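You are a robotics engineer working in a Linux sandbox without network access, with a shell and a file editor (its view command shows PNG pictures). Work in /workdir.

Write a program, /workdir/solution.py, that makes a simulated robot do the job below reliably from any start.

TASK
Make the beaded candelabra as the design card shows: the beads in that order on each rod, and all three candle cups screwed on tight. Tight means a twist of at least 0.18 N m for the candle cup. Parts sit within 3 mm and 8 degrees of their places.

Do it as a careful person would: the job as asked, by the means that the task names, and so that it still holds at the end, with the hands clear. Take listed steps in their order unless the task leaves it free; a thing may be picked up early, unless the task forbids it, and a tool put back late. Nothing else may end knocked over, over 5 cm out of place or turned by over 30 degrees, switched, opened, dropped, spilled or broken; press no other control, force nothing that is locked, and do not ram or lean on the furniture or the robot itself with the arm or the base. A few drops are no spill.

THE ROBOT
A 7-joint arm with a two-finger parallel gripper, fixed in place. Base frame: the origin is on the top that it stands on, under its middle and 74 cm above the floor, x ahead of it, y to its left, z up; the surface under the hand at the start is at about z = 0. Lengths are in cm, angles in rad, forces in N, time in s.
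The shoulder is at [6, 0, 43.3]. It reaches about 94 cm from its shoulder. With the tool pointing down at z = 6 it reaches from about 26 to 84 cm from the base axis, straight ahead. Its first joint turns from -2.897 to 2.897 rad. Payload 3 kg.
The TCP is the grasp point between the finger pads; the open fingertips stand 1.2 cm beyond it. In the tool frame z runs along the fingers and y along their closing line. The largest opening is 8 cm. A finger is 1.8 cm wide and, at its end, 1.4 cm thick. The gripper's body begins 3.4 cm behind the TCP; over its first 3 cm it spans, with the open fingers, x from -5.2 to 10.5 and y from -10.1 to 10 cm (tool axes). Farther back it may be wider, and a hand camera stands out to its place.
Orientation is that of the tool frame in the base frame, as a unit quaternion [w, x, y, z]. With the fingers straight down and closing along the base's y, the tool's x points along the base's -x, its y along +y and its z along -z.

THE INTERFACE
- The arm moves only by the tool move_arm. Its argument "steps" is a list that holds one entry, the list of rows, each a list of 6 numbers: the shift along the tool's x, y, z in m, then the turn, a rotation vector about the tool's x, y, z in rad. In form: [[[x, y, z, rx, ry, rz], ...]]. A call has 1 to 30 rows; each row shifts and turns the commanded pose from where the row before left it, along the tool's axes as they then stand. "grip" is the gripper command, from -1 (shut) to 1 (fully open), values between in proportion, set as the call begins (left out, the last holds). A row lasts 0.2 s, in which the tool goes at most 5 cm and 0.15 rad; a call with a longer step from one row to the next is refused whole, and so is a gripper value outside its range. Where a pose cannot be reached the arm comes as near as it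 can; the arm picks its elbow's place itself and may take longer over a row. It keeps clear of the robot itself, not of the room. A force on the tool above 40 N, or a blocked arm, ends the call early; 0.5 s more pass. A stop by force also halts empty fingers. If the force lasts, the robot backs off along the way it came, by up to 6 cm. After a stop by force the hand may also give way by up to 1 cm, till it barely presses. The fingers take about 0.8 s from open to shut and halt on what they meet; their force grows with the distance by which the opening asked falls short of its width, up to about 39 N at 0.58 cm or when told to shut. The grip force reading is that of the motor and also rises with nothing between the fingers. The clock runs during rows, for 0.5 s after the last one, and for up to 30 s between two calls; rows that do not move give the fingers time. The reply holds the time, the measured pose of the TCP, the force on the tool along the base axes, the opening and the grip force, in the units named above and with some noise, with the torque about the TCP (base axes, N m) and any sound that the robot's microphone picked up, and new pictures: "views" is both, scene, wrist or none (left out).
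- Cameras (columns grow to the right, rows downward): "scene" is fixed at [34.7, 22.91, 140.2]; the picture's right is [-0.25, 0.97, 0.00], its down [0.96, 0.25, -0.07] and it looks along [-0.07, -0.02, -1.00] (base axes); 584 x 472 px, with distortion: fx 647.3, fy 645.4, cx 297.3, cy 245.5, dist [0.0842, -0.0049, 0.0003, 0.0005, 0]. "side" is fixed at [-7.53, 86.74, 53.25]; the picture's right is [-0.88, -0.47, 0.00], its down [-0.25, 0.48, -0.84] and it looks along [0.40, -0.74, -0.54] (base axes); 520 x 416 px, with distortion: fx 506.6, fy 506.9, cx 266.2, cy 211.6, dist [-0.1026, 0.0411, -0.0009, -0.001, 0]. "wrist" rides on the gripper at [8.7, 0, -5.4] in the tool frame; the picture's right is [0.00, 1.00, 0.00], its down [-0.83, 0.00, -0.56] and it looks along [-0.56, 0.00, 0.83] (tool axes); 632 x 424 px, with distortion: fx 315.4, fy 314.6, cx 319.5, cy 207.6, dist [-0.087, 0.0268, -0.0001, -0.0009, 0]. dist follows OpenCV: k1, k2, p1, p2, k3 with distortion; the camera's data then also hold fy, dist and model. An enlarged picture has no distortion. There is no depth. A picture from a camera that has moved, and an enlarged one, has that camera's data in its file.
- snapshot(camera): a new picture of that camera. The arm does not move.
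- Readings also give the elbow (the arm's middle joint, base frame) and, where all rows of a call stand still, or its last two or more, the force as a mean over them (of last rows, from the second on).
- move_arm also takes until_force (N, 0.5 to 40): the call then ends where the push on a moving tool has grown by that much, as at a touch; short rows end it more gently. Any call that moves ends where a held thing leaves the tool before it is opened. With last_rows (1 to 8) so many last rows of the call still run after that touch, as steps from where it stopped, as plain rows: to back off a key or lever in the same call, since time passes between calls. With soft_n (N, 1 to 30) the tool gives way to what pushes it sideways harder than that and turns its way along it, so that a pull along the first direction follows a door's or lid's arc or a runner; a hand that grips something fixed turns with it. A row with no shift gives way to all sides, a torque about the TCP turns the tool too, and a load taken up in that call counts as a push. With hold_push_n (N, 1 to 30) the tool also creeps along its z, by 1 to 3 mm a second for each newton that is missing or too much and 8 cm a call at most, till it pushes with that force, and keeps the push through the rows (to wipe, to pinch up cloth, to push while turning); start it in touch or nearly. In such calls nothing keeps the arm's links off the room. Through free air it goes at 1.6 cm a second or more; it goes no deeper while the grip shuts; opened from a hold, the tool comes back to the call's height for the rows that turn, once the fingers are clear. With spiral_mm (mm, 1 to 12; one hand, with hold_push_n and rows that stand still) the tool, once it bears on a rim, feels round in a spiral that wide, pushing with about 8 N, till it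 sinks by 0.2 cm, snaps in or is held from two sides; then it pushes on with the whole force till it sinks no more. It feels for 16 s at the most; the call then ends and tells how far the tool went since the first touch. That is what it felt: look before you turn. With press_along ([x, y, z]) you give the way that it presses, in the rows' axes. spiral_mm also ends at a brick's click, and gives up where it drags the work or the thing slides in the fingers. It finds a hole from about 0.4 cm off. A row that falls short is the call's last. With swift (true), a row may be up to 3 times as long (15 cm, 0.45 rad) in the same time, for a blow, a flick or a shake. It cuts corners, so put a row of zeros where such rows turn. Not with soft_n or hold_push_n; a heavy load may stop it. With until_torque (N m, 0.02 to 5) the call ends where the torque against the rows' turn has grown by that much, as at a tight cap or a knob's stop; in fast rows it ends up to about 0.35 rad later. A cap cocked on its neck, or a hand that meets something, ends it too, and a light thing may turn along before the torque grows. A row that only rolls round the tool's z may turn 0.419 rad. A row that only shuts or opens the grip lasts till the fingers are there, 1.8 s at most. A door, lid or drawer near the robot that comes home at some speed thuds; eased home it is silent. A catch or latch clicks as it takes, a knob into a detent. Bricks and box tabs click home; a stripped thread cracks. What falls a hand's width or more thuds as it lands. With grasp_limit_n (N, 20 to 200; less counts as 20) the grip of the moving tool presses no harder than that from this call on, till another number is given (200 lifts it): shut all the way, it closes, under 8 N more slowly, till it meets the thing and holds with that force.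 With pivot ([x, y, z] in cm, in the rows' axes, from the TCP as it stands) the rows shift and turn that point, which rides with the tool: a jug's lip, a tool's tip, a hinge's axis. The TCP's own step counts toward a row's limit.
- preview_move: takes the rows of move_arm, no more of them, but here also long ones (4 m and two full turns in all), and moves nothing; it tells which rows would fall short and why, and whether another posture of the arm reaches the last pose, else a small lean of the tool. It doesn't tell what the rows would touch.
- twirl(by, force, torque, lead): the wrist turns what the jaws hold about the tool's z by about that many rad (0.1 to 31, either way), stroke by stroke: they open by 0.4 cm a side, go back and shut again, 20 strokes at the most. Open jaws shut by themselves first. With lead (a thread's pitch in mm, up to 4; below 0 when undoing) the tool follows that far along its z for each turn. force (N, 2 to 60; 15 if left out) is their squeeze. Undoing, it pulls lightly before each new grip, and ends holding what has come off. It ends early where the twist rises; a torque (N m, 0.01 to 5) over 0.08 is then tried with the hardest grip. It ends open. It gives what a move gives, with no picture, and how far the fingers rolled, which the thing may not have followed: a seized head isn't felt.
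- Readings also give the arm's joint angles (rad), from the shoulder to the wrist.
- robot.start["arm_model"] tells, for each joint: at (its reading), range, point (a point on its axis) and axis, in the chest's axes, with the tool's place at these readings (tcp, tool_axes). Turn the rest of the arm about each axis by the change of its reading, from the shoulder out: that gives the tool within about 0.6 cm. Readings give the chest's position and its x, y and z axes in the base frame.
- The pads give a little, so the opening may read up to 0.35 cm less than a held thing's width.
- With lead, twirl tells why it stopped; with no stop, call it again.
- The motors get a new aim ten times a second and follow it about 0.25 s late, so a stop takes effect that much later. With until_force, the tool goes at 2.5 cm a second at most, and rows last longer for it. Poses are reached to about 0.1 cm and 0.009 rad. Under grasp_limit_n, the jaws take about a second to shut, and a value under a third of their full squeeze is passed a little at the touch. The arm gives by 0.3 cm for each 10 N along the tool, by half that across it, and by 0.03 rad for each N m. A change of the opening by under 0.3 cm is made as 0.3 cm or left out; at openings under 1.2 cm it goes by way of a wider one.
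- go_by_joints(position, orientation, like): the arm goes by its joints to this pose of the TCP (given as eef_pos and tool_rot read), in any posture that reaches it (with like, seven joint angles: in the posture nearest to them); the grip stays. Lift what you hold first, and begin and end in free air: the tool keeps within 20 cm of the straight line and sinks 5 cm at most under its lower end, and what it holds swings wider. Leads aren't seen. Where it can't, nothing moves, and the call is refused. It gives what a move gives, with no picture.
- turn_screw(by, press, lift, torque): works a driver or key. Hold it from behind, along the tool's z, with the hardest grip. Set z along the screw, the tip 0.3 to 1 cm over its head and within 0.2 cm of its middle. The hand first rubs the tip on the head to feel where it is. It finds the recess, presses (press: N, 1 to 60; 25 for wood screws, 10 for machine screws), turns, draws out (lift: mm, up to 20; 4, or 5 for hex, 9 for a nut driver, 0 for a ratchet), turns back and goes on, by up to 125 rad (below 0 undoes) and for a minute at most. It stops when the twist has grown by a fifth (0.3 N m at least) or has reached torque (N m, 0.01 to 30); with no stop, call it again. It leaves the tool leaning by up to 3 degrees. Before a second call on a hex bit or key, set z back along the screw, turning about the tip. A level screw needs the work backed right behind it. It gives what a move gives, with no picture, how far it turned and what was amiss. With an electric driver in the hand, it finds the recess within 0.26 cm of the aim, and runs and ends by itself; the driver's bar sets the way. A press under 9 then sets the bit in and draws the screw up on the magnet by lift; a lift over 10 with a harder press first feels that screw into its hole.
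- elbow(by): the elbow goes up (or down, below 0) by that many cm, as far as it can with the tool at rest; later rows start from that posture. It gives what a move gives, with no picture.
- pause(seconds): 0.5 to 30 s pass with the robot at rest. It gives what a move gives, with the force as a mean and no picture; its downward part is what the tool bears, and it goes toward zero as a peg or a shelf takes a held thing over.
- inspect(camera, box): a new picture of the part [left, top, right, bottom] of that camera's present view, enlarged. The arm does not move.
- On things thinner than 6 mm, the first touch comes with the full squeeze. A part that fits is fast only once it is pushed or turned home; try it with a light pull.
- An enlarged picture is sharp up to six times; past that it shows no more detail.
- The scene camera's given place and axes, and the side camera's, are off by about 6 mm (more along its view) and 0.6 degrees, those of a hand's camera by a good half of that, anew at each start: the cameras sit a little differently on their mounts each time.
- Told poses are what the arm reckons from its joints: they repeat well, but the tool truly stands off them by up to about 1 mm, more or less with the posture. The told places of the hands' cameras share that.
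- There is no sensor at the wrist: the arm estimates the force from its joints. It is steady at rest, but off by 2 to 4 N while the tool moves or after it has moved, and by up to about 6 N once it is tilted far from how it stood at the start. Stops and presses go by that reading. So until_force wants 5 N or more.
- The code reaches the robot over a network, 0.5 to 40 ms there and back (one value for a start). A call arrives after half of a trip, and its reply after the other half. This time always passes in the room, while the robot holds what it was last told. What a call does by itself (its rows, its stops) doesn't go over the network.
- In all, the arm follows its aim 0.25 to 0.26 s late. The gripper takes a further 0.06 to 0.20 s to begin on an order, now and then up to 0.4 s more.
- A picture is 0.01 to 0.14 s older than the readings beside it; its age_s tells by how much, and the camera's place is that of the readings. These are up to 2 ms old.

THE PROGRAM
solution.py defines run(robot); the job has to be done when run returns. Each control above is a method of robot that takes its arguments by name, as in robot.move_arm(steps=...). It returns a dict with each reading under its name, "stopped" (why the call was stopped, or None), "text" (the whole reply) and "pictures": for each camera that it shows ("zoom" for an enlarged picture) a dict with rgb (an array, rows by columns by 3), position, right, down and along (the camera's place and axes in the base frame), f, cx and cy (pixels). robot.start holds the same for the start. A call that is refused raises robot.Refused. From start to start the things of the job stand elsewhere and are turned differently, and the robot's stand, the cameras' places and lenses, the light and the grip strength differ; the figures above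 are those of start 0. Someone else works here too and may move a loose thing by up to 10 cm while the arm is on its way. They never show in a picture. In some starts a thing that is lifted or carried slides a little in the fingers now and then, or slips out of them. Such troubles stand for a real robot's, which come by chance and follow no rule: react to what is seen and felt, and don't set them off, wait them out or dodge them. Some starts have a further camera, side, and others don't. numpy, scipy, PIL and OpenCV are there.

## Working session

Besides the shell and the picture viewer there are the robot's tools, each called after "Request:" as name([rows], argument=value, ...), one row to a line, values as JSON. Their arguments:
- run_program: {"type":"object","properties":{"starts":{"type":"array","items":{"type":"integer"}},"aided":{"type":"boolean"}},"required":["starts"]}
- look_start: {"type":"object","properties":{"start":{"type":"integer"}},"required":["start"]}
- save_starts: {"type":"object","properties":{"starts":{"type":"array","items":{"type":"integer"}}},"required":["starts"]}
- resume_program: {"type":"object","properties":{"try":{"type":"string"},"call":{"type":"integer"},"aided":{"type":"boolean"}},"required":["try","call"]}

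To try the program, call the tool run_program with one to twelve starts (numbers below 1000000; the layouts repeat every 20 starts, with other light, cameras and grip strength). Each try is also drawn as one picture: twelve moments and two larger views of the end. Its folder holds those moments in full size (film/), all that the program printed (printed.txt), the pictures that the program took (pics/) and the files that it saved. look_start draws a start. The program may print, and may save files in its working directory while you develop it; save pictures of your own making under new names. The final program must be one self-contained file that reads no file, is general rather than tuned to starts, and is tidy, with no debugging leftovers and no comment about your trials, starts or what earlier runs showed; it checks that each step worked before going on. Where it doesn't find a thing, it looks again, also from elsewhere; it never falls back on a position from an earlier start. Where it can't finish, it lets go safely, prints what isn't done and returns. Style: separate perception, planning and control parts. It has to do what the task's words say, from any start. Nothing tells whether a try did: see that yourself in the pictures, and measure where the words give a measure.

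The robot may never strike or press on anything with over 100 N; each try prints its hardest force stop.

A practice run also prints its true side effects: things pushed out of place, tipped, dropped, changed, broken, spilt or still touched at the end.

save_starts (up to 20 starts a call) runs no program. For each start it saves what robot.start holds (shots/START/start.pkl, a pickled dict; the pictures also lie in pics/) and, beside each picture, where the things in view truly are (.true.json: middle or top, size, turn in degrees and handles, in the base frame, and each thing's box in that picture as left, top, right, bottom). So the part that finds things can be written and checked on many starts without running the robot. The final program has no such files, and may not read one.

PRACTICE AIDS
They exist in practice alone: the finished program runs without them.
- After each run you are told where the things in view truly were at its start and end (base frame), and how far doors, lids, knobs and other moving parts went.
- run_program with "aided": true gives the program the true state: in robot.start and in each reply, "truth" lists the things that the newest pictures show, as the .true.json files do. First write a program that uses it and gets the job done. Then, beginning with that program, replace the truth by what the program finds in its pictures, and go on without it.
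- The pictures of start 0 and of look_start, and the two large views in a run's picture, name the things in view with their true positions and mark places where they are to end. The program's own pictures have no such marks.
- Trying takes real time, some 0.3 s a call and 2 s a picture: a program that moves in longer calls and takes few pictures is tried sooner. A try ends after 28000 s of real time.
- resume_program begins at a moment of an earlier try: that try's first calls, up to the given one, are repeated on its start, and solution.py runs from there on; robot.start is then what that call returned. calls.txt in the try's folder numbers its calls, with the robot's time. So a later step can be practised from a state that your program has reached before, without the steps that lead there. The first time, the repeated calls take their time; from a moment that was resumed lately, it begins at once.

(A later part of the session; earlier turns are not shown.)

```bash
cd /workdir && cat src/10_facts.py src/50_plans.py
```

```text
# ======================================================================================
# The job: its parts and their sizes
# ======================================================================================

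@dataclass(frozen=True)
class Shape:
    """A turned part. Heights run along its axis from its middle, where it is gripped."""
    radius: float       # where it is gripped
    below: float        # from the middle to the lower end
    above: float        # from the middle to the upper end
    outline: tuple      # (radius, height) points of its convex profile
    rings: tuple        # sharp circular edges: (radius, height, facing, weight)

    @property
    def widest(self):
        return max(r for r, _ in self.outline)

    @property
    def profile(self):
        """The outline with the rim of the lower end."""
        return np.array(self.outline + ((0.7, -self.below),))

    def depth(self, upness):
        """How far it reaches below its middle when its axis has this upward part."""
        upness = np.asarray(upness)[..., None]
        radii, heights = self.profile.T
        return np.max(radii * np.sqrt(np.maximum(1 - upness ** 2, 0)) - heights * upness, -1)


def bead_shape(radius, half, flat):
    h = np.linspace(-half, half, 25)
    r = np.sqrt(radius ** 2 - (radius ** 2 - flat ** 2) * (h / half) ** 2)
    edges = ((0.27, half - 0.08, 0.7), (0.37, half, 0.4), (flat, half, 0.5))
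    rings = tuple((a, s * b, s, w) for s in (1, -1) for a, b, w in edges)
    return Shape(radius, half, half, tuple(zip(r, h)), rings)


ROUND = bead_shape(1.478, 1.25, 0.82)
SHAPES = {
    "gold": bead_shape(1.138, 0.45, 0.92),
    "purple": bead_shape(1.583, 0.55, 1.09),
    "blue": bead_shape(1.187, 1.3, 0.79),
    "teal": ROUND,
    "green": ROUND,
    "cup": Shape(1.29, 2.3, 1.1, ((2.18, -1.2), (2.18, -1.1), (1.29, 1.1)),
                 ((2.18, -1.1, 1, 1.0), (1.29, 1.1, 1, 1.0), (1.09, 1.1, 1, 1.0),
                  (2.18, -1.2, -1, 1.0), (0.75, -2.3, -1, 1.0), (0.33, -2.3, -1, 0.6))),
}

BASE_SIZE, BASE_TOP = (25.0, 8.4), 2.6
FELT_SIZE, MAT_SIZE, MAT_TOP = (20.4, 20.4), (21.0, 21.0), 0.8
ROD_PLACES, ROD_TIPS = (-8.5, 0.0, 8.5), (10.4, 15.1, 10.4)
ROD_RADIUS, DOME_RADIUS = 0.247, 0.23
CUP_LEAN = 0.65         # the tilt of a cup that rests on its foot and its pan
THREAD_END, THREAD_PITCH, CUP_TRAVEL = 1.45, 0.1, 0.4
FULL_TURN = 2 * np.pi * CUP_TRAVEL / THREAD_PITCH       # from the start of the thread till a cup meets the beads

LIGHT_GRIP_N, FIRM_GRIP_N, HARD_GRIP_N = 20, 28, 200
SOCKET_GRIP_N = 31      # the least squeeze that can twist a cup tight by its socket
Grip = namedtuple("Grip", "height opening force")       # on a cup: the TCP over its middle, the open gap, the squeeze
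LIGHT_BY_SOCKET, HARD_BY_SOCKET = Grip(0.75, 3.5, LIGHT_GRIP_N), Grip(0.75, 3.5, HARD_GRIP_N)
FIRM_BY_RIM = Grip(-0.7, 5.3, FIRM_GRIP_N)

OUTER_BEADS = ("gold", "teal", "blue", "gold")
MIDDLE_BEADS = ("gold", "green", "purple", "blue", "purple", "green", "gold")
DESIGN = (OUTER_BEADS, MIDDLE_BEADS, OUTER_BEADS)


@dataclass(eq=False)
class Part:
    kind: str
    centre: np.ndarray
    score: float = 1.0
    axis: np.ndarray = field(default_factory=UP.copy)      # taken as upright till it is seen from close by


@dataclass(eq=False)
class Rod:
    name: str
    design: tuple
    tip: np.ndarray
    beads: int = 0              # how many of its beads are on it
    has_cup: bool = False
    turned: float = 0.0         # how far its cup has been screwed on
    twist: float = 0.0          # the twist last measured on its cup, in N m
    stiff_strokes: int = 0      # how often the fingers have slipped on the cup under a twist
    slippery: bool = False      # whether the squeeze is too weak for the cup's socket
    tight: bool = False

    def seat(self, count):
        """The point of the rod's axis on top of so many beads."""
        return np.append(self.tip[:2], BASE_TOP + sum(2 * SHAPES[kind].above for kind in self.design[:count]))

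    @property
    def bare(self):
        return self.tip[2] - self.seat(self.beads)[2]

    @property
    def grips(self):
        """The grips for the cup's next stroke, the best first. The rim gives leverage where the socket slips."""
        if self.turned < FULL_TURN + 1:
            return (LIGHT_BY_SOCKET,)
        return (FIRM_BY_RIM, HARD_BY_SOCKET) if self.slippery or self.turned > FULL_TURN + 5 else (HARD_BY_SOCKET,)

    @property
    def top_part(self):
        """The next bead where it belongs or, when all are on, the cup where it is by now."""
        kind = (self.design + ("cup",))[self.beads]
        proud = max(CUP_TRAVEL - self.turned * THREAD_PITCH / (2 * np.pi), 0) if kind == "cup" else 0
        return Part(kind, self.seat(self.beads) + (SHAPES[kind].below + proud) * UP)


@dataclass
class Slab:
    """A flat rectangular thing on the table: the base or a mat."""
    centre: np.ndarray
    yaw: float
    size: tuple
    top: float
    score: float = 0.0

    @property
    def along(self):
        return np.array([np.cos(self.yaw), np.sin(self.yaw)])

    def outside(self, xy):
        """How far points lie outside the outline; negative inside."""
        d = xy - self.centre
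        lengthwise, sideways = d @ self.along, d @ [-self.along[1], self.along[0]]
        return np.maximum(np.abs(lengthwise) - self.size[0] / 2, np.abs(sideways) - self.size[1] / 2)


STAND = Slab(np.array([-10.0, 4.2]), 0.0, (50.0, 35.4), 10.2)      # the plate that the arm stands on


BEAD_PITCHES = np.radians([-36, -24, -12, -6, 0, 6, 12, 24, 36])    # how the tool may lean against a hole
CUP_PITCHES = np.radians([-18, -12, -6, 0, 6, 12, 18])
OPENING_MARGIN = 0.45
HOPELESS = 25.0                         # the cost of a step for which there is no plan
HALF_STROKE = 0.55                      # how far the hand turns either way while it screws a cup on
SLACKS = (0, 0.8, 2, 4)                 # how far the hand may enter the clutter's hull, tried in turn
SWING_STEP = 0.8                        # the most that a joint turns in one call
BULGES = np.array(sorted(product([0], (0, -0.25, 0.25, -0.5, 0.5), [0], (0, -0.25, 0.25, -0.5, 0.6), [0],
                                 (0, -0.4, 0.4), [0]), key=np.linalg.norm))     # detours of the joints
ROD_VIEWS = np.array([[0, -3.0, 7.5], [0, 1.5, 5.5]])       # where the camera sights a tip, in the tool frame


def pitches_for(kind):
    return CUP_PITCHES if kind == "cup" else BEAD_PITCHES


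@dataclass
class Hold:
    """How a part sits between the fingers, in the tool frame. The axis points toward the wrist."""
    kind: str
    centre: np.ndarray
    axis: np.ndarray

    @property
    def threadable(self):
        aligned = angle_between(self.axis, -TOOL_Z) < pitches_for(self.kind)[-1] + 0.12 and abs(self.axis[1]) < 0.35
        return aligned and self.centre[2] < FINGER_REACH + 0.1

    @property
    def mouth(self):
        """The lower end of its hole."""
        return self.centre - SHAPES[self.kind].below * self.axis

    @staticmethod
    def pitched(kind, pitch):
        return Hold(kind, 0.7 * TOOL_Z, np.array([np.sin(pitch), 0, -np.cos(pitch)]))

    @staticmethod
    def of(kind, pose, centre, axis):
        axis = axis @ pose.axes
        return Hold(kind, pose.to_tool(centre), -axis if kind != "cup" and axis[2] > 0 else axis)


@dataclass
class Plan:
    """A pose to come down to from above, and the joint angles with which to set out."""
    pose: Pose
    joints: np.ndarray = None
    cost: float = 0.0
    shift: np.ndarray = None        # for a slide: how far the hand goes on from there


def crowding(room, least, ample):
    """A cost that grows from nothing at ample room and is infinite below the least."""
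    return np.where(room < least, np.inf, 3 * ramp(room, ample, least) ** 2)


def posture_costs(world, joints):
    """How awkward rows of joint angles are."""
    margin = np.minimum(joints - JOINT_LOW, JOINT_HIGH - joints)
    return (crowding(margin, 0.02, np.array([0.3, 0.3, 0.3, 0.1, 0.3, 0.2, 0.8])).sum(1) / 2
            + crowding(world.link_room(joints), -1.0, 3.0) + 1.5 * crowding(shoulder_room(joints), 0.0, 3.5)
            + crowding(forward_kinematics(joints).elbows[:, 2], 35, 60)
            + 0.35 * np.abs(joints[:, 2]) + 0.2 * np.abs(joints[:, 4]))


def choose_posture(world, pose, now, refused, height):
    """The best joint angles above a pose from which the arm can sink to it, and their cost."""
    low, high = inverse_kinematics(pose), inverse_kinematics(pose.raised_to(max(height, world.transit_height)))
    if not len(low) or not len(high):
        return None, np.inf
    change = np.abs(high[:, None] - low)[..., [0, 2, 4, 5, 6]].sum(-1)
    costs = np.min(posture_costs(world, low) + 0.2 * change + np.where(change > 3.5, np.inf, 0), 1)
    costs += 0.5 * posture_costs(world, high) + 0.04 * np.abs(high - now).sum(1)
    for plan in refused:
        if plan.joints is not None and np.linalg.norm(plan.pose.position - pose.position) < 4:
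            costs += 1.5 * ramp(np.abs(high - plan.joints)[:, :5].max(1), 1.0, 0.3)
    return high[np.argmin(costs)], costs.min()


def best_plan(world, positions, axes, costs, opening, target, now, refused, height=0.0):
    """The cheapest of many poses, counting the room for the hand and the posture of the arm."""
    for plan in refused:
        near = np.linalg.norm(positions - plan.pose.position, axis=1) < 3
        costs = costs + near * ramp(turn_between(axes, plan.pose.axes), 0.6, 0.15) * (4 if plan.joints is None else 0.7)
    order = np.argsort(costs)
    best, postures, bound = Plan(None, None, np.inf), {}, np.inf
    for batch in np.array_split(order, np.arange(300, len(order), 300)):
        if not costs[batch[0]] < bound:
            break
        beside, below, by_edge = world.finger_room(positions[batch], axes[batch], opening, target)
        totals = costs[batch] + crowding(beside, 0.08, 0.9) + 0.15 * crowding(below, 0.08, 0.5) + 2 * (by_edge < 0)
        batch, totals = batch[totals < bound], totals[totals < bound]
        if len(batch):
            totals += crowding(world.body_room(positions[batch], axes[batch]), 0.3, 2.2)
        for i in np.argsort(totals):
            if not totals[i] < bound:
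                break
            pose = Pose(positions[batch[i]], axes[batch[i]])
            key = np.rint(np.append(pose.axes * 6, pose.position / 4)).astype(int).tobytes()
            if key not in postures:
                postures[key] = choose_posture(world, pose, now, refused, height)
            joints, cost = postures[key]
            if totals[i] + cost < best.cost:
                best = Plan(pose, joints, totals[i] + cost)
            bound = best.cost - 0.3 - 0.7 * min(min(c for _, c in postures.values()), 3)
    return best if best.pose else None


def with_least_slack(world, slacks, planner):
    """The plan that enters the clutter's hull no further than it must."""
    for slack in slacks:
        plan = planner(world.with_slack(slack))
        if plan:
            return replace(plan, cost=plan.cost + 2 * slack)
    return None


def grasp_frames(part):
    """Tool axes that close on a part across its hole or, where it lies on its side, any way."""
    level = unit(np.cross(part.axis, UP)) if part.axis[2] < 0.9995 else TOOL_X
    spin = np.radians(np.arange(0, 360, 5))
    closing = turn(np.outer(spin, part.axis)) @ level
    if part.kind in ("teal", "green") and part.axis[2] < 0.9:
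        closing = np.concatenate([closing, turn(np.outer(spin[::2], UP)) @ level])
    if part.kind == "blue" and part.axis[2] < 0.35:
        closing = np.concatenate([closing, [part.axis, -part.axis]])
    closing = closing[np.abs(closing[:, 2]) < 0.45]
    steepest = unit(closing * closing[:, 2:] - UP)
    along_hole = np.arctan2(np.cross(steepest, closing) @ part.axis, -steepest @ part.axis)
    leans = np.column_stack([np.tile(np.radians(np.arange(-55, 56, 5)), (len(closing), 1)), along_hole])[..., None]
    z = np.cos(leans) * steepest[:, None] + np.sin(leans) * np.cross(closing, steepest)[:, None]
    y = np.broadcast_to(closing[:, None], z.shape)
    frames = np.stack([np.cross(y, z), y, z], -1).reshape(-1, 3, 3)
    return frames[frames[:, 2, 2] < -0.5]


def grasp_opening(kind):
    return 2 * (max(SHAPES[kind].radius, SHAPES[kind].above) + OPENING_MARGIN)


def plan_grasp(world, part, onward, now, refused, like=None):
    """The best way to grip a part: at best so that it can be threaded at once, at the costs `onward`."""
    shape, axes, pitches = SHAPES[part.kind], grasp_frames(part), pitches_for(part.kind)
    held = part.axis @ axes
    if part.kind != "cup":
        held *= -np.sign(held[:, 2:] + 1e-9)
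    pitch, skew = np.arctan2(held[:, 0], -held[:, 2]), np.abs(held[:, 1])
    direct = (np.abs(pitch) < pitches[-1] + 0.05) & (skew < 0.1)
    rights_itself = (pitch > np.radians(-42)) & (pitch < np.radians(66)) & (skew < 0.25)
    detour = np.where(rights_itself, 4, 9) if part.axis[2] < 0.9995 else 7
    costs = np.where(direct, np.interp(pitch, pitches, onward - onward.min()), detour) + 5 * np.minimum(pitch ** 2, 0.5)
    costs += 6 * (skew > 0.7)
    costs += 1.5 * (1 + axes[:, 2, 2]) + 8 * axes[:, 2, 1] ** 2
    costs += ramp(pitch, -0.15, -0.5) * direct      # leaning that way hides the hole from the camera
    if like:
        costs += np.minimum(4 * turn_between(axes, like.axes), 1.5)
    if part.kind == "cup":
        contacts = np.zeros((1, 3))
        costs[np.abs(pitch) > 1.35] = np.inf
    else:
        depths = [d for d in (0.35, 0.6, 0.75, 0.85, 0.95) if d + shape.above > 1.25]
        contacts = np.array([[x, 0, z] for x in (0, -0.3, 0.3, -0.55, 0.55) for z in depths])
    positions = part.centre + 0.6 * part.axis * (part.kind == "cup") - np.einsum("nij,cj->nci", axes, contacts)
    costs = costs[:, None] + 5 * contacts[:, 0] ** 2 + 0.6 * (contacts[:, 2] - contacts[:, 2].min())
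    costs += 3 * (contacts[:, 2] > 0.9)
    return with_least_slack(world, SLACKS, lambda roomier: best_plan(
        roomier, positions.reshape(-1, 3), np.repeat(axes, len(contacts), 0), costs.ravel(),
        grasp_opening(part.kind), part, now, refused))


def grasp_cost(world, part, now):
    """How awkward it would be to grip a bead that lay so."""
    plan = plan_grasp(world, part, np.zeros(len(BEAD_PITCHES)), now, [])
    return min(plan.cost, HOPELESS) if plan else HOPELESS


def headings(count):
    """Level unit vectors, evenly all the way round."""
    return turn(np.outer(np.arange(count) * 2 * np.pi / count, UP)) @ TOOL_X


def all_round(axes, step):
    """Tool axes turned about the upright in steps of so many degrees."""
    return (turn(np.outer(np.radians(np.arange(0, 360, step)), UP))[:, None] @ axes).reshape(-1, 3, 3)


def leaning(pitches):
    return DOWN @ turn(np.outer(pitches, TOOL_Y))


def plan_look(world, point, now, refused):
    """A pose at the height of transit in which the tool points at a place."""
    axes = all_round(leaning(np.radians([0, 15, -15, 30, -30])), 20)
    positions = point + axes[..., 2] * (world.transit_height + 1 - point[2]) / axes[:, 2:, 2]
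    return best_plan(world.with_slack(2), positions, axes, 10 * (1 + axes[:, 2, 2]), 4.0, None, now, refused)


def plan_glance(world, part, onward, now, refused):
    """A pose that points at a part from the height of transit, if possible with the axes for gripping it."""
    plan = plan_grasp(world, part, onward, now, refused)
    if plan and plan.pose.axes[2, 2] < -0.8:
        station = plan.pose.drawn_back_to(world.transit_height)
        if path_clearance(world, station.position[None], station.axes[None])[0] > 1.5:
            return plan
    return plan_look(world, part.centre, now, refused)


def slide_goals(world, part, now):
    """The shifts along which a bead is free to slide, each with the cost of gripping it at their end."""
    shape, level = SHAPES[part.kind], world.floor(part.centre, -0.3)
    room, goals = min(world.distance(part.centre[None])[0], shape.widest + 0.3), []
    for shift in np.concatenate([length * headings(16) for length in (3.0, 6.0)]):
        track = part.centre + np.linspace(0.3, 1, 6)[:, None] * shift
        floors = world.floor(track, 0.9)
        if world.distance(track).min() >= room and floors.max() <= level and floors[-1] == world.floor(track[-1], -1):
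            end = Part(part.kind, np.append(track[-1, :2], floors[-1] + shape.below))
            goals.append((shift, grasp_cost(world, end, now) + 0.2 * np.linalg.norm(shift)))
    return sorted(goals, key=lambda goal: goal[1])[:8]


def slide_touches(world, part):
    """Poses in which the shut fingers bear on a bead once it lies flat, at best on its middle, and their costs."""
    leans = np.radians([[roll, pitch, 0] for roll in (0, 12, -12, 24, -24) for pitch in range(-50, 51, 10)])
    axes, sides = all_round(DOWN @ turn(leans), 15), np.vstack([np.zeros(3), headings(8)])
    slopes = np.sign(axes[:, None, 2].round(1))
    contacts = FINGER_REACH * TOOL_Z - slopes * [0.9, 1.4, 0] - (slopes == 0) * (sides @ axes) * [0.6, 1.0, 0]
    top = np.append(part.centre[:2], world.floor(part.centre, -0.3) + 2 * SHAPES[part.kind].above)
    positions = top + 0.5 * sides - np.einsum("nij,nsj->nsi", axes, contacts)
    costs = 15 * (1 + axes[:, 2:, 2]) + 4 * sides.any(1)
    return positions.reshape(-1, 3), np.repeat(axes, len(sides), 0), costs.ravel()


def plan_slide(world, part, goals, now, refused):
    """The pose in which to press on a bead, with the shift that draws it to a better place."""
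    positions, axes, costs = slide_touches(world, part)
    failed = [unit(plan.shift) for plan in refused if plan.joints is None and plan.shift is not None
              and np.linalg.norm((plan.pose.position - part.centre)[:2]) < 3.5]

    def cramp(roomier, which, shift=0.0):
        return (crowding(roomier.body_room(positions[which] + shift, axes[which]), 0.3, 2.2)
                + crowding(roomier.finger_room(positions[which] + shift, axes[which], 0.0)[0], 0.08, 0.9))

    def cheapest(roomier):
        at_start = costs + np.concatenate([cramp(roomier, some) for some in np.array_split(np.arange(len(costs)), 30)])
        best, plans = np.argsort(at_start)[:min(np.isfinite(at_start).sum(), 1000)], []
        for shift, cost in goals if len(best) else ():
            totals = (costs[best] + cost + sum(5 + 3 * (unit(shift) @ way > 0.8) for way in failed)
                      + np.maximum(cramp(roomier, best, shift / 2), cramp(roomier, best, shift)))
            plan = best_plan(roomier, positions[best], axes[best], totals, 0.0, None, now, refused)
            if plan and len(inverse_kinematics(plan.pose.moved(shift))):
                plans.append(replace(plan, shift=shift))
        return min(plans, key=lambda plan: plan.cost, default=None)

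    return with_least_slack(world, SLACKS[:-1], cheapest)


def upright_frames(hold, step):
    """Tool axes, all the way round, with which a held part stands upright."""
    return all_round(DOWN @ turn_onto(hold.axis, -TOOL_Z), step)


def sweep_costs(world, positions, axes):
    """The cost of the room that the hand has at both ends of a screwing stroke."""
    return sum(crowding(world.body_room(positions, turn(side * 1.1 * HALF_STROKE * UP) @ axes), 0.3, 2.2) / 2
               for side in (-1, 1))


def plan_threading(world, rod, hold, now, refused):
    """The pose in which to let go of a part on a rod."""
    deepest = min(rod.bare - 0.15, 2.6) if hold.kind != "cup" else rod.bare
    depths = np.array([d for d in (deepest, 1.8, 1.1) if d <= deepest])
    axes = upright_frames(hold, 7.5)
    positions = (rod.tip - axes @ hold.mouth)[:, None] - depths[:, None] * UP
    costs = np.tile(0.6 * (deepest - depths), len(axes))
    for tip in ROD_VIEWS:
        costs += np.repeat(crowding(world.body_room(rod.tip - axes @ tip, axes), 0.3, 1.5), len(depths))
    positions, axes = positions.reshape(-1, 3), np.repeat(axes, len(depths), 0)
    if hold.kind == "cup":
        costs += sweep_costs(world, positions, axes)
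    return best_plan(world, positions, axes, costs, grasp_opening(hold.kind), rod, now, refused,
                     rod.tip[2] + ROD_VIEWS[0, 2])


def onward_costs(world, rod, now, refused):
    """For each pitch at which the rod's next part may be held: the cost of threading it."""
    kind = rod.top_part.kind
    plans = [plan_threading(world, rod, Hold.pitched(kind, pitch), now, refused) for pitch in pitches_for(kind)]
    return np.array([min(plan.cost, HOPELESS) if plan else HOPELESS for plan in plans])


def plan_turning(world, rod, grip, now, refused):
    """The pose about which the hand turns to screw a cup on."""
    axes = all_round(leaning(CUP_PITCHES), 10)
    positions = np.tile(rod.top_part.centre + grip.height * UP, (len(axes), 1))
    costs = 30 * (1 + axes[:, 2, 2]) + sweep_costs(world, positions, axes)
    return best_plan(world, positions, axes, costs, grip.opening, rod, now, refused)


def free_spots(world, near, count):
    """Level places on or near the mats with room round them, the best first."""
    xy = GRID[::8, ::8].reshape(-1, 2)
    xy = xy[(world.floor(xy, 3.0) == world.floor(xy, -3.0)) & (world.floor(xy, 12.0) > 0)]
    spots = np.column_stack([xy, world.floor(xy)])
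    ring = np.concatenate([r * spread_directions(24)[:12] for r in (1.0, 4.0, 8.0)]) + UP
    reach = np.linalg.norm(xy - SHOULDER[:2], axis=1)
    costs = (3 * np.mean(ramp(world.distance(spots[:, None] + ring), 4, 0), 1) + 3 * ramp(np.abs(reach - 44), 8, 30)
             + crowding(world.distance(spots + UP), 3.0, 4.0) + 0.015 * np.linalg.norm(xy - near[:2], axis=1)
             + 0.7 * (spots[:, 2] == 0) + 9 * (spots[:, 2] > MAT_TOP))
    chosen = []
    while len(chosen) < count and costs.min() < np.inf:
        chosen.append((spots[np.argmin(costs)], costs.min()))
        costs[np.linalg.norm(spots - chosen[-1][0], axis=1) < 5] = np.inf
    return chosen


def plan_set_down(world, hold, near, now, refused):
    """The pose in which to put a part on a free spot: upright or else lying so that the next grip can right it."""
    frames = np.concatenate([all_round(leaning(np.radians(np.arange(-30, 56, 2.5))), 15), upright_frames(hold, 15)])
    shape, axes = SHAPES[hold.kind], frames @ hold.axis
    tilt = axis_gap(hold.kind, axes, UP)
    fingertips = (finger_points(3.0) @ np.swapaxes(frames, 1, 2))[..., 2].min(1)
    offsets = -frames @ hold.centre
    offsets[:, 2] = np.maximum(offsets[:, 2] + shape.depth(axes[:, 2]), 0.12 - fingertips)
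    spots = free_spots(world, near, 6)

    def cheapest(costs_at):
        return best_plan(world, np.concatenate([spot + offsets for spot, _ in spots]),
                         np.tile(frames, (len(spots), 1, 1)),
                         np.concatenate([costs_at(spot) + cost + 1 + frames[:, 2, 2] for spot, cost in spots]),
                         grasp_opening(hold.kind), None, now, refused)

    def standing(_):
        return np.where(tilt < 0.38, 25 * tilt ** 2, np.inf)

    def lying(spot):
        ways = headings(12)[:6]
        regrip = np.array([grasp_cost(world, Part(hold.kind, spot + shape.widest * UP, axis=way), now)
                           if hold.kind == "blue" else 0.0 for way in ways])
        at_rest = CUP_LEAN if hold.kind == "cup" else np.pi / 2
        return regrip[np.argmax(np.abs(axes @ ways.T), 1)] + 4 * np.abs(tilt - at_rest)

    return cheapest(standing) or cheapest(lying) if spots else None


def path_clearance(world, positions, axes):
    """For the poses along a path: the room that the hand and a load in it have."""
    return np.min([world.body_room(positions, axes), *world.finger_room(positions, axes, 4.0),
                   world.distance(positions + 2 * axes[..., 2])], 0)


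def nearest_posture(pose, like):
    joints = inverse_kinematics(pose, 240)
    return joints[np.argmin(np.sum((joints - like) ** 2, 1))] if len(joints) else None


def joint_path(stops, step):
    """Joint angles from the first stop through the others, with no joint turning more than a step between two."""
    legs = zip(stops, stops[1:])
    return np.concatenate([np.linspace(a, b, int(np.abs(b - a).max() / step) + 2)[1:] for a, b in legs])


def posture_above(pose, joints, height):
    """The joint angles after a straight rise to a height, or None if the arm cannot follow all the way."""
    for level in np.append(np.arange(pose.position[2], height, 3.0)[1:], height):
        joints = nearest_posture(pose.raised_to(level), joints)
        if joints is None or shoulder_room(joints[None])[0] < -0.5:
            return None
    return joints


def sidesteps(world, pose):
    """Short level shifts and leans that take the wrist away from the shoulder, those with most room first."""
    ways = turn(np.outer([0, 0.7, -0.7, 1.4, -1.4], UP)) @ unit((pose.position - SHOULDER) * [1, 1, 0])
    positions = pose.position + np.concatenate([3 * ways, 0 * ways, 3 * ways])
    axes = turn(np.cross(UP, np.concatenate([0 * ways, 0.2 * ways, 0.2 * ways]))) @ pose.axes
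    rooms = np.minimum(path_clearance(world, positions, axes), 1.0) if world else np.ones(len(axes))
    return [Pose(positions[i], axes[i]) for i in np.argsort(-rooms, kind="stable") if rooms[i] > rooms.max() - 0.8]


def tightness(world, path):
    """How far a path of joint angles falls short of ample room; only near its ends may it be as tight as they are."""
    positions, axes = forward_kinematics(path)[:2]
    over_base = np.where(world.base.outside(positions[:, :2]) < 18, positions[:, 2] - world.transit_height + 3.5, 9)
    rooms = np.min([path_clearance(world, positions, axes), world.link_room(path) + 1.5, over_base], 0)
    ample = np.min([room + 0.25 * np.linalg.norm(positions - end, axis=1) for room, end in (
        (rooms[0], positions[0]), (max(rooms[-1], -SLACKS[-1]), positions[-1]))], 0, initial=3)
    return np.inf if np.any(rooms < np.minimum(ample, 1.5) - 0.3) else np.max(ample - rooms, initial=0)


def arch(first, last, bulge):
    """Joint angles from the first to the last, which leave the even way by a bulge in the middle."""
    share = np.linspace(0, 1, int(np.abs(last - first).max() / SWING_STEP) + 2 + bulge.any())[:, None]
    return np.clip(first + share * (last - first) + np.sin(np.pi * share) * bulge, JOINT_LOW, JOINT_HIGH)


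def plan_transit(world, start, now, goal, joints):
    """The poses above start and goal between which the joints can turn freely and the angles on the way, or None."""
    best, least = None, np.inf
    for rise in (0, 3, 6, 10, 14, 18):
        height = world.transit_height + rise
        first = now if start.position[2] > height - 0.5 else posture_above(start, now, height)
        last = posture_above(goal, joints, height)
        if first is None or last is None:
            continue
        for bulge in BULGES:
            cost = 0.05 * rise + 1.5 * np.linalg.norm(bulge)
            if cost > least:
                break
            stops = arch(first, last, bulge)
            path = np.vstack([first, joint_path(stops, 0.06)])
            cost += max(1.9 - shoulder_room(path).min(), 0)
            if cost < least and (cost := cost + tightness(world, path)) < least:
                best, least = (start.raised_to(height), goal.raised_to(height), stops[1:]), cost
    return best


def survey_poses():
    """Two arcs of places from which the hand camera sees the whole table."""
    arcs = [(a, 22, 0, 14) for a in range(-80, 101, 15)] + [(a, 46, np.pi, 19) for a in range(100, -81, -20)]
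    for azimuth, reach, facing, pitch in arcs:
        heading = turn(UP * np.radians(azimuth))
        axes = heading @ turn(UP * facing) @ turn(TOOL_Y * np.radians(pitch)) @ DOWN
        yield Pose(SHOULDER + heading @ [reach, 0, -1.3] - axes @ CAMERA_PLACE, axes)
```

```bash
cd /workdir && cat src/70_job.py
```

```text
ALL_AXES = spread_directions(500)
SURE_SPOT, SURE_PART, SURE_STACKED, SURE_ROD = 0.45, 0.8, 1.0, 0.2      # least scores at which a thing counts as seen
PROBES = 0.13 * np.array([[0, 0, 0], [1, 0, 0], [-1, 0, 0], [0, 1, 0], [0, -1, 0]])     # where to feel for a hole
SLIDE_ABOVE = {"gold": 9, "purple": 9, "blue": 40, "teal": 40, "green": 40}     # grasp costs; flat beads slide best
STIFF_TORQUE, LEAST_TORQUE, AIMED_TORQUE = 0.2, 0.3, 0.37       # in N m; 0.18 counts as tight
MOST_SETBACKS, MOST_STROKES = 24, 50


class Job:
    def __init__(self, robot):
        self.arm = Arm(robot)
        self.camera = Camera(self.arm)
        self.world = self.hold = self.plan = None
        self.rods = [Rod(name, design, np.array([0, 0, tip]))
                     for name, design, tip in zip(("first outer", "middle", "second outer"), DESIGN, ROD_TIPS)]
        self.trouble = []       # places where a part was not found or not got
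        self.refused = []       # plans that have failed; without joint angles where the pose itself was at fault
        self.unchecked = None   # a rod that may have got a part which has not been seen on it

    # ---------------------------------------------------------------- the order of work

    def work(self):
        """Beads first, then cups; the outer rods before the middle one, which is taller."""
        rods = [self.rods[i] for i in (0, 2, 1)]
        for _ in range(MOST_SETBACKS):
            try:
                self.let_go()
                self.survey()
                if self.unchecked and not self.count_top_part(self.unchecked):
                    self.clear_tip(self.unchecked)
                self.unchecked = None
                for rod in rods:
                    while rod.beads < len(rod.design):
                        self.add_part(rod)
                for rod in rods:
                    if not rod.has_cup:
                        self.add_part(rod)
                    if not rod.tight:
                        self.tighten(rod)
                return
            except MISHAPS as setback:
                print("Setback:", setback)
                self.give_up_plan()

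    def left_to_do(self):
        for rod in self.rods:
            if rod.beads < len(rod.design):
                yield f"the {rod.name} rod lacks the beads {', '.join(rod.design[rod.beads:])}"
            if not rod.tight:
                yield f"the cup of the {rod.name} rod is not {'tight' if rod.has_cup else 'on'}"

    def let_go(self):
        """Puts down what is held and lifts the empty hand clear."""
        for _ in range(3):
            if self.arm.holding and self.hold:
                try:
                    self.set_down()
                except MISHAPS as setback:
                    print("Setback:", setback)
                    self.give_up_plan()
        if self.arm.shut:
            self.arm.open(self.arm.reading["finger_gap"] + 1)
        self.hold = None
        self.rise(ROD_TIPS[1] + 7)
        self.arm.move(self.arm.aim.raised_to(30))

    # ---------------------------------------------------------------- getting about

    def check_hold(self):
        if self.hold and not self.arm.holding:
            kind, self.hold = self.hold.kind, None
            raise Setback(f"the {kind} part has left the fingers")

    def go(self, pose):
        """A straight move through free air, which feels its way where it is low."""
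        low = min(pose.position[2], self.arm.aim.position[2]) < self.world.transit_height - 0.5
        arrived = self.arm.move(pose, 2.0, **({"until_force": BUMP_N} if low else {}))
        self.check_hold()
        if not arrived:
            raise Setback("the hand was stopped on its way: " + self.arm.reading["stopped"])

    def lift(self, height=0.0):
        """Goes straight up to the height of transit, feeling its way at first."""
        self.go(self.arm.aim.moved(2.5 * UP))
        self.arm.move(self.arm.aim.raised_to(max(height, self.world.transit_height)))
        self.check_hold()

    def sidestep(self, height):
        """Takes the wrist away from the shoulder, if it can to where the hand can rise to a height."""
        for top, pose in product((height, 0.0), sidesteps(self.world, self.arm.aim)):
            if self.arm.can_reach(pose, pose.raised_to(top)):
                self.arm.move(pose, until_force=BUMP_N)
                return

    def rise(self, height):
        """Goes up to a height, and aside where the wrist is so near the shoulder that the joints may not turn."""
        arm = self.arm
        for _ in range(5):
            if arm.aim.position[2] < height - 0.5:
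                arm.move(arm.aim.raised_to(height))
            risen = arm.aim.position[2] > height - 0.5
            if not risen or shoulder_room(arm.joints[None])[0] < 1.5:
                self.sidestep(height)
            if risen:
                return

    def travel(self, pose, joints):
        """Lifts the hand and takes it by the joints to a place above a pose. Tells whether it got there."""
        arm, height = self.arm, self.world.transit_height
        for _ in range(4):
            self.rise(height)
            self.check_hold()
            transit = plan_transit(self.world, arm.aim, arm.joints, pose, joints)
            if transit is None:
                break
            first, last, stops = transit
            height = first.position[2]
            if arm.aim.position[2] > height - 0.5:
                return arm.swing(last, stops)
        return False

    def come_to(self, plan, pose):
        """Brings the hand to a pose from which a plan's pose is in reach. Tells whether it could."""
        arm, ready = self.arm, False
        if np.linalg.norm((pose.position - arm.aim.position)[:2]) < 10 and turn_between(pose.axes, arm.aim.axes) < 0.45:
            share, (shift, spin) = np.linspace(0, 1, 8)[1:, None], arm.aim.way_to(pose)
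            rooms = path_clearance(self.world, arm.aim.position + share * shift, arm.aim.axes @ turn(share * spin))
            ready = rooms.min() > 0.3 and arm.can_reach(pose, plan.pose)
        ready = ready or self.travel(pose, plan.joints) and arm.can_reach(pose, plan.pose)
        self.check_hold()
        if ready:
            self.go(pose)
        return ready

    def approach(self, planner, station):
        """Plans and goes to the plan's station; plans anew where the arm cannot follow. Returns the pose planned."""
        for _ in range(8):
            self.plan = planner(self.arm.joints, self.refused)
            if self.plan is None:
                break
            if self.come_to(self.plan, station(self.plan.pose)):
                return self.plan.pose
            self.refused.append(self.plan)
        return None

    def give_up_plan(self):
        """Makes the planner shun the pose that it chose last."""
        if self.plan:
            self.refused.append(Plan(self.plan.pose))

    def look_at(self, point, radius, kind):
        """An enlarged picture from where the hand is or, if the place is out of its view, from above."""
        if self.camera.box(point, radius) is None:
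            self.approach(partial(plan_look, self.world, point), lambda pose: pose)
        return self.camera.zoom(point, radius, kind)

    # ---------------------------------------------------------------- finding things

    def survey(self):
        """Looks over the whole table and makes a new model of it."""
        self.arm.open(8)
        pictures = []
        for pose in survey_poses():
            joints = min(inverse_kinematics(pose), key=lambda q: abs(q[2]) + abs(q[4]))
            if self.world and not pictures and not self.travel(pose, joints):
                continue
            if self.arm.swing(pose, [joints]):
                pictures.append(self.camera.picture())
        if len(pictures) < 10:
            raise Setback("the arm could not look over the table")
        self.world = self.interpret(pictures)

    def interpret(self, pictures):
        camera = self.camera
        camera.palette = Palette([p["rgb"] for p in pictures])
        camera.mount, points = calibrate(pictures, camera.palette)
        survey = Survey([View(p, camera.mount) for p in pictures], camera.palette)
        felts = find_slabs(survey, FELT_SIZE, MAT_TOP, 2)
        base, = find_slabs(survey, BASE_SIZE, BASE_TOP, 1, felts)
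        if self.world and base.along @ self.world.base.along < 0:
            base.yaw += np.pi
        for rod, place in zip(self.rods, ROD_PLACES):
            rod.tip[:2] = base.centre + place * base.along
        card = find_card(points)
        parts = self.likely_parts(find_parts(survey, base, felts, card))
        mats = [replace(felt, size=MAT_SIZE) for felt in felts]
        return World(base, mats, card, map_clutter(survey, [base, *felts], parts, card), parts, self.rods)

    def troubles_at(self, part):
        return sum(np.linalg.norm((part.centre - place)[:2]) < 1.5 for place in self.trouble)

    def likely_parts(self, spots):
        """The clear spots, and as many doubtful ones as it takes to make up the numbers."""
        wanted = [kind for rod in self.rods for kind in rod.design[rod.beads:] + ("cup",) * (not rod.has_cup)]
        parts = []
        for spot in spots:
            lacking = sum(p.kind == spot.kind for p in parts) < wanted.count(spot.kind)
            if spot.score > SURE_SPOT or lacking and not self.troubles_at(spot):
                parts.append(spot)
        return parts

    def examine(self, part, evidence):
        """Takes one more close picture of a part and finds its pose on the last two."""
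        axes = ALL_AXES[:None if part.kind == "cup" else 250]
        for span in (0.4,) if evidence else (0.9, 2.0):
            latest = self.look_at(part.centre, SHAPES[part.kind].widest + span + 0.5, part.kind)
            fit = fit_part(part.kind, evidence[-1:] + [latest], part.centre, axes, span)
            if fit.score > SURE_PART:
                break
        else:
            raise Setback(f"the {part.kind} part is not where it was")
        evidence.append(latest)
        part.centre, part.axis = fit.centre, fit.axis if part.kind == "cup" else fit.axis * np.sign(fit.axis[2])
        upright = angle_between(part.axis, UP) < 0.12
        if upright:
            part.axis = UP
        (low, high), seen = self.world.resting_heights(part), part.centre[2]
        if seen < high + 0.35:
            height = (low if seen < (low + high) / 2 else high) if upright else np.clip(seen, low, high)
            part.centre = triangulate(fit.sightings, height)

    def examine_hold(self):
        """Finds how the held part sits now."""
        hold, pose = self.hold, self.arm.pose
        centre, axis = pose.to_base(hold.centre), pose.axes @ hold.axis
        for span in (0.6, 1.6):
            evidence = [self.camera.zoom(centre, SHAPES[hold.kind].widest + span + 0.3, hold.kind)]
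            self.check_hold()
            fit = fit_part(hold.kind, evidence, centre, ALL_AXES[angle_between(ALL_AXES, axis) < 1.6], span, axis)
            if fit.score > SURE_PART:
                self.hold = Hold.of(hold.kind, self.arm.pose, fit.centre_near(centre), fit.axis)
                return
        raise Setback(f"the {hold.kind} part cannot be made out between the fingers")

    def find_tip(self, rod, axes):
        """A rod's tip as sighted from two sides, or None if it does not stand out from there."""
        sightings = []
        for view, span in zip(ROD_VIEWS, (0.7, 0.35)):
            if sightings:
                self.go(Pose(rod.tip - axes @ view, axes))
            sighting, score = fit_rod(self.camera.zoom(rod.tip - 0.6 * UP, span + 1.1), rod, span)
            if score < SURE_ROD:
                return None
            sightings.append(sighting)
            tip = triangulate(sightings, rod.tip[2], 1.0)
            rod.tip[:2] = tip[:2]
        return tip

    # ---------------------------------------------------------------- taking and leaving

    def fetch(self, rod):
        """Ends holding the rod's next part so that it can go on the rod."""
        kind = rod.top_part.kind
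        parts = [p for p in self.world.parts if p.kind == kind]
        if not parts:
            raise Setback(f"no {kind} part is to be seen")
        part = min(parts, key=lambda p: 30 * self.troubles_at(p) + 60 * (p.score < SURE_SPOT)
                   + self.world.base.outside(p.centre[:2]))
        onward = onward_costs(self.world, rod, self.arm.joints, self.refused)
        for last_chance in (False, False, False, False, True):
            self.take(part, onward)
            if self.hold.threadable:
                plan = plan_threading(self.world, rod, self.hold, self.arm.joints, self.refused)
                if plan and (last_chance or plan.cost < onward.min() + 6):
                    return
            part = self.set_down()
        raise Setback(f"the {kind} part cannot be held so that it goes on the {rod.name} rod")

    def take(self, part, onward, slides=2):
        """Picks a part up and finds how it sits between the fingers."""
        try:
            self.pick(part, onward, slides)
        except Setback:
            self.trouble.append(part.centre)
            raise
        self.examine_hold()

    def glance(self, part, onward):
        """Looks at a part from the height of transit. Returns the pictures taken."""
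        world, evidence = self.world, []
        self.arm.open(grasp_opening(part.kind))
        self.approach(partial(plan_glance, world, part, onward), lambda pose: pose.drawn_back_to(world.transit_height))
        self.examine(part, evidence)
        return evidence

    def close_in(self, part, onward, evidence):
        """Looks at a part from close by and ends just above the grasp that it returns, if there is one."""
        def planner(now, refused):
            return plan_grasp(self.world, part, onward, now, refused, self.arm.aim)

        self.arm.open(grasp_opening(part.kind))
        for _ in range(4):
            if not self.approach(planner, lambda pose: pose.moved(4.5 * UP)):
                break
            self.examine(part, evidence)
            plan = planner(self.arm.joints, self.refused)
            if plan and turn_between(plan.pose.axes, self.arm.aim.axes) < 0.2:
                return plan.pose
        return None

    def grip(self, part, grasp):
        """Sinks to a grasp and shuts the fingers. Tells whether they came up with the part."""
        arm, closing = self.arm, grasp.axes[:, 1]
        way = unit(UP - closing * closing[2])
        if not arm.creep(grasp, way, (3.2, 1.1, 0.0)):
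            arm.move(arm.aim.moved(0.1 * way))
        hold = Hold.of(part.kind, arm.pose, part.centre, part.axis)
        if np.linalg.norm(arm.pose.position - grasp.position) < 0.5 and hold.centre[2] < FINGER_REACH - 0.12:
            arm.close()
            hold.centre[1] = 0
            arm.move(arm.aim.moved(1.5 * way), 0.5)
            if arm.holding:
                self.hold = hold
                self.world.parts.remove(part)
                self.lift()
                return True
            arm.open(grasp_opening(part.kind))
        self.give_up_plan()
        arm.move(arm.aim.moved(4 * way))
        return False

    def slide(self, part, worth):
        """Draws a bead under the fingertips to a better place, if that costs less than it is worth."""
        arm, world = self.arm, self.world.without(part)
        goals = slide_goals(world, part, arm.joints)

        def planner(now, refused):
            plan = plan_slide(world, part, goals, now, refused)
            return plan if plan and plan.cost < worth else None

        touch = self.approach(planner, lambda pose: pose.moved(4 * UP))
        if touch is None:
            return False
        self.refused.append(Plan(touch, shift=self.plan.shift))
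        arm.open(0)
        arm.creep(touch, UP, (1.5, 0.0))
        start = arm.pose.position
        arm.draw(self.plan.shift)
        place = part.centre + 0.83 * (arm.pose.position - start)       # the bead lags behind the fingers
        part.centre, part.axis = np.append(place[:2], world.floor(place) + SHAPES[part.kind].below), UP
        arm.move(arm.aim.moved(UP), 0.5)
        self.lift()
        return True

    def pick(self, part, onward, slides):
        """Takes a part up. A bead that is hard to grip where it lies is first slid to a better place."""
        misses = 0
        while misses < 3:
            evidence = self.glance(part, onward)
            plan = plan_grasp(self.world, part, onward, self.arm.joints, self.refused)
            cost = plan.cost if plan and misses < 2 else np.inf
            if cost > SLIDE_ABOVE.get(part.kind, np.inf) and slides and self.slide(part, cost - 2):
                slides -= 1
                continue
            grasp = self.close_in(part, onward, evidence)
            if grasp and self.grip(part, grasp):
                return
            misses += 1 if plan else 3
        raise Setback(f"the fingers do not get hold of the {part.kind} part")

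    def set_down(self):
        """Puts the held part on a free spot and returns it as a loose part."""
        arm, hold = self.arm, self.hold
        place = self.approach(partial(plan_set_down, self.world, hold, arm.aim.position),
                              lambda pose: pose.moved(3 * UP))
        if place is None:
            raise Setback(f"there is no way to put the {hold.kind} part down")
        arm.creep(place, UP, (1.1, 0.0))
        self.check_hold()
        centre = arm.pose.to_base(hold.centre)
        part = Part(hold.kind, np.append(centre[:2], self.world.floor(centre) + SHAPES[hold.kind].below))
        self.release(hold.kind)
        self.world.parts.append(part)
        return part

    def release(self, kind, height=0.0):
        self.arm.open(grasp_opening(kind) + 0.3)
        self.hold = None
        self.lift(height)

    # ---------------------------------------------------------------- at the rods

    def line_up(self, rod):
        """Measures the rod and the held part. Returns the pose with the hole on the tip, and the depth to go."""
        for _ in range(4):
            end = self.approach(partial(plan_threading, self.world, rod, self.hold),
                                lambda pose: Pose(rod.tip - pose.axes @ ROD_VIEWS[0], pose.axes))
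            if end is None:
                raise Setback(f"there is no way to reach the {rod.name} rod")
            depth, tip = rod.tip[2] - end.to_base(self.hold.mouth)[2], self.find_tip(rod, end.axes)
            if tip is None:
                self.give_up_plan()
                continue
            self.examine_hold()
            if not self.hold.threadable:
                raise Setback(f"the {self.hold.kind} part has shifted in the fingers")
            if angle_between(end.axes @ self.hold.axis, UP) < 0.12:
                axes = turn_onto(end.axes @ self.hold.axis, UP) @ end.axes
                return Pose(tip - axes @ self.hold.mouth, axes), depth
        raise Setback(f"the {self.hold.kind} part cannot be lined up with the {rod.name} rod")

    def feel_for_hole(self, onto, depth):
        """Lowers the held part at a pose and round it till the rod enters. Returns how deep it went, if it did."""
        arm = self.arm
        for probe in PROBES @ onto.axes.T * [1, 1, 0]:
            self.go(onto.moved(probe + 2.5 * UP))
            arm.creep(onto.moved(probe), UP, (1.5, 0.5, -depth))
            self.check_hold()
            sunk = onto.position[2] - arm.pose.position[2]
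            if sunk > (0.3 if self.hold.kind == "cup" else 0.5):
                return sunk
        return None

    def sits_straight(self, rod):
        """Whether the held bead is still upright, with the tip inside its hole."""
        self.examine_hold()
        pose, hold = self.arm.pose, self.hold
        return angle_between(pose.axes @ hold.axis, UP) < 0.15 and pose.to_base(hold.mouth)[2] < rod.tip[2] - 0.3

    def put_on_rod(self, rod):
        """Lowers the held part till the rod is so deep in its hole that it stays on."""
        for _ in range(3):
            sunk = self.feel_for_hole(*self.line_up(rod))
            if sunk and (sunk > 1.0 or self.hold.kind == "cup" or self.sits_straight(rod)):
                return
            self.go(self.arm.aim.moved(4 * UP))
            self.give_up_plan()
        raise Setback(f"the {self.hold.kind} part does not go on the {rod.name} rod")

    def see_top_part(self, rod):
        """The rod's next bead, or its cup, if it is seen upright in its place."""
        part = rod.top_part
        fit = fit_part(part.kind, [self.look_at(part.centre, SHAPES[part.kind].widest + 0.8, part.kind)],
                       part.centre, UP[None], 0.5)
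        if fit.score > SURE_STACKED and abs(fit.centre[2] - part.centre[2]) < 0.7:
            return Part(part.kind, triangulate(fit.sightings, part.centre[2]), fit.score, fit.axis)
        return None

    def count_top_part(self, rod):
        part = self.see_top_part(rod)
        if part and part.kind == "cup":
            rod.has_cup = True
        elif part:
            rod.beads += 1
        return bool(part)

    def clear_tip(self, rod):
        """If the rod's next bead has caught on its tip, takes it off and puts it down."""
        kind = rod.top_part.kind
        if kind == "cup":
            return
        place = rod.tip + (SHAPES[kind].below - 0.3) * UP
        self.approach(partial(plan_look, self.world, place), lambda pose: pose)
        fit = fit_part(kind, [self.camera.zoom(place, SHAPES[kind].widest + 1.0, kind)], place, ALL_AXES[:80], 0.6)
        part = Part(kind, fit.centre, fit.score, fit.axis)
        if part.score > SURE_STACKED and np.linalg.norm(part.centre - place) < 0.8 and self.troubles_at(part) < 3:
            self.world.parts.append(part)
            self.take(part, np.zeros(len(BEAD_PITCHES)), slides=0)
            self.set_down()

    def add_part(self, rod):
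        """Threads the rod's next bead or, after the last, starts its cup on the thread."""
        kind = rod.top_part.kind
        self.fetch(rod)
        self.unchecked = rod
        self.put_on_rod(rod)
        if kind == "cup":
            self.hold, self.unchecked, rod.has_cup = None, None, True
            rod.turned += self.arm.screw(HALF_STROKE, FAST_TURN / 2)
        self.release(kind, rod.tip[2] + 6)
        if kind != "cup" and not self.count_top_part(rod):
            raise Setback(f"the {kind} bead is not to be seen on the {rod.name} rod")
        self.unchecked = None
        self.refused = [plan for plan in self.refused if plan.joints is not None][-6:]

    # ---------------------------------------------------------------- screwing the cups on

    def reach_cup(self, rod):
        """Lowers the open fingers round the rod's cup. Returns the grip and the pose about which they turn."""
        arm = self.arm
        for grip in [grip for grip in rod.grips for _ in range(4)]:
            arm.open(grip.opening + 0.3)
            pose = self.approach(partial(plan_turning, self.world, rod, grip), lambda pose: pose.moved(4.5 * UP))
            if pose is None:
                continue
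            cup = self.see_top_part(rod)
            if cup is None:
                rod.has_cup, self.unchecked = False, rod
                raise Setback(f"the cup is not to be seen on the {rod.name} rod")
            rod.tip[:2] = cup.centre[:2]
            middle = Pose(cup.centre + grip.height * UP, pose.axes)
            if arm.can_reach(middle, *self.stroke(middle)) and arm.creep(middle, UP, (3.0, 0.0)):
                return grip, arm.aim
            self.refused.append(self.plan)
            self.lift()
        raise Setback(f"there is no room to turn the {rod.name} cup")

    @staticmethod
    def stroke(middle):
        return middle.spun(-HALF_STROKE), middle.spun(HALF_STROKE)

    def turn_cup(self, rod, grip, middle):
        """One stroke. With more than a light grip it measures the twist. Tells whether no force stopped it."""
        arm, (first, last) = self.arm, self.stroke(middle)
        arm.move(first, angle=FAST_TURN, until_force=BUMP_N)
        measured = grip.force > LIGHT_GRIP_N
        idle = most = arm.idle_twist() if measured else 0.0
        start, pull = arm.aim, -arm.pose.position
        free = arm.close(grip.force)
        pull += arm.pose.position
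        if not arm.holding:
            raise Setback(f"the {rod.name} cup is not between the fingers")
        if free and measured:
            most = arm.wring(turn_between(start.axes, last.axes), AIMED_TORQUE, idle)
        elif free:
            arm.screw(turn_between(start.axes, last.axes))
        free = not arm.reading["stopped"]
        rod.slippery |= free and grip is HARD_BY_SOCKET and arm.reading["gripper_force"] < SOCKET_GRIP_N
        rod.turned += turn_between(start.axes, arm.aim.axes)
        pull += arm.pose.position
        arm.open(grip.opening)
        if free:
            middle.position[:2] += 0.6 * (pull - arm.pose.position)[:2]     # the cup draws the hand onto its axis
        if most - idle > STIFF_TORQUE:
            rod.twist = most - max(idle, arm.idle_twist())      # the idle reading wanders
            rod.stiff_strokes += rod.twist > STIFF_TORQUE
            sure = rod.twist > LEAST_TORQUE and (grip is FIRM_BY_RIM or not rod.slippery)
            rod.tight = sure or rod.stiff_strokes > 6       # a weak grip slips short of the aim
        return free

    def tighten(self, rod):
        arm, middle = self.arm, None
        for _ in range(MOST_STROKES):
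            if middle is None:
                (grip, middle), posture, stops = self.reach_cup(rod), arm.joints, 0
            before = rod.grips
            stops += not self.turn_cup(rod, grip, middle)
            if rod.tight:
                print(f"The {rod.name} cup is tight at a twist of {rod.twist:.2f} N m.")
                self.lift(rod.tip[2] + 7)
                return
            if stops > 1:
                self.refused.append(self.plan)
            drifted = np.abs(arm.joints - posture)[:6].max() > 0.6
            if rod.grips != before:
                grip = rod.grips[0] if rod.grips[0].height == grip.height else None
            if grip is None or stops > 1 or drifted or not arm.can_reach(*self.stroke(middle)):
                self.go(arm.aim.moved(3.5 * UP))
                middle = None
        raise Setback(f"the {rod.name} cup does not get tight")


def run(robot):
    job = Job(robot)
    job.work()
    try:
        job.let_go()
    except MISHAPS as setback:
        print("Setback:", setback)
    undone = list(job.left_to_do())
    print("Not done: " + "; ".join(undone) if undone else "The candelabra is complete.")
```

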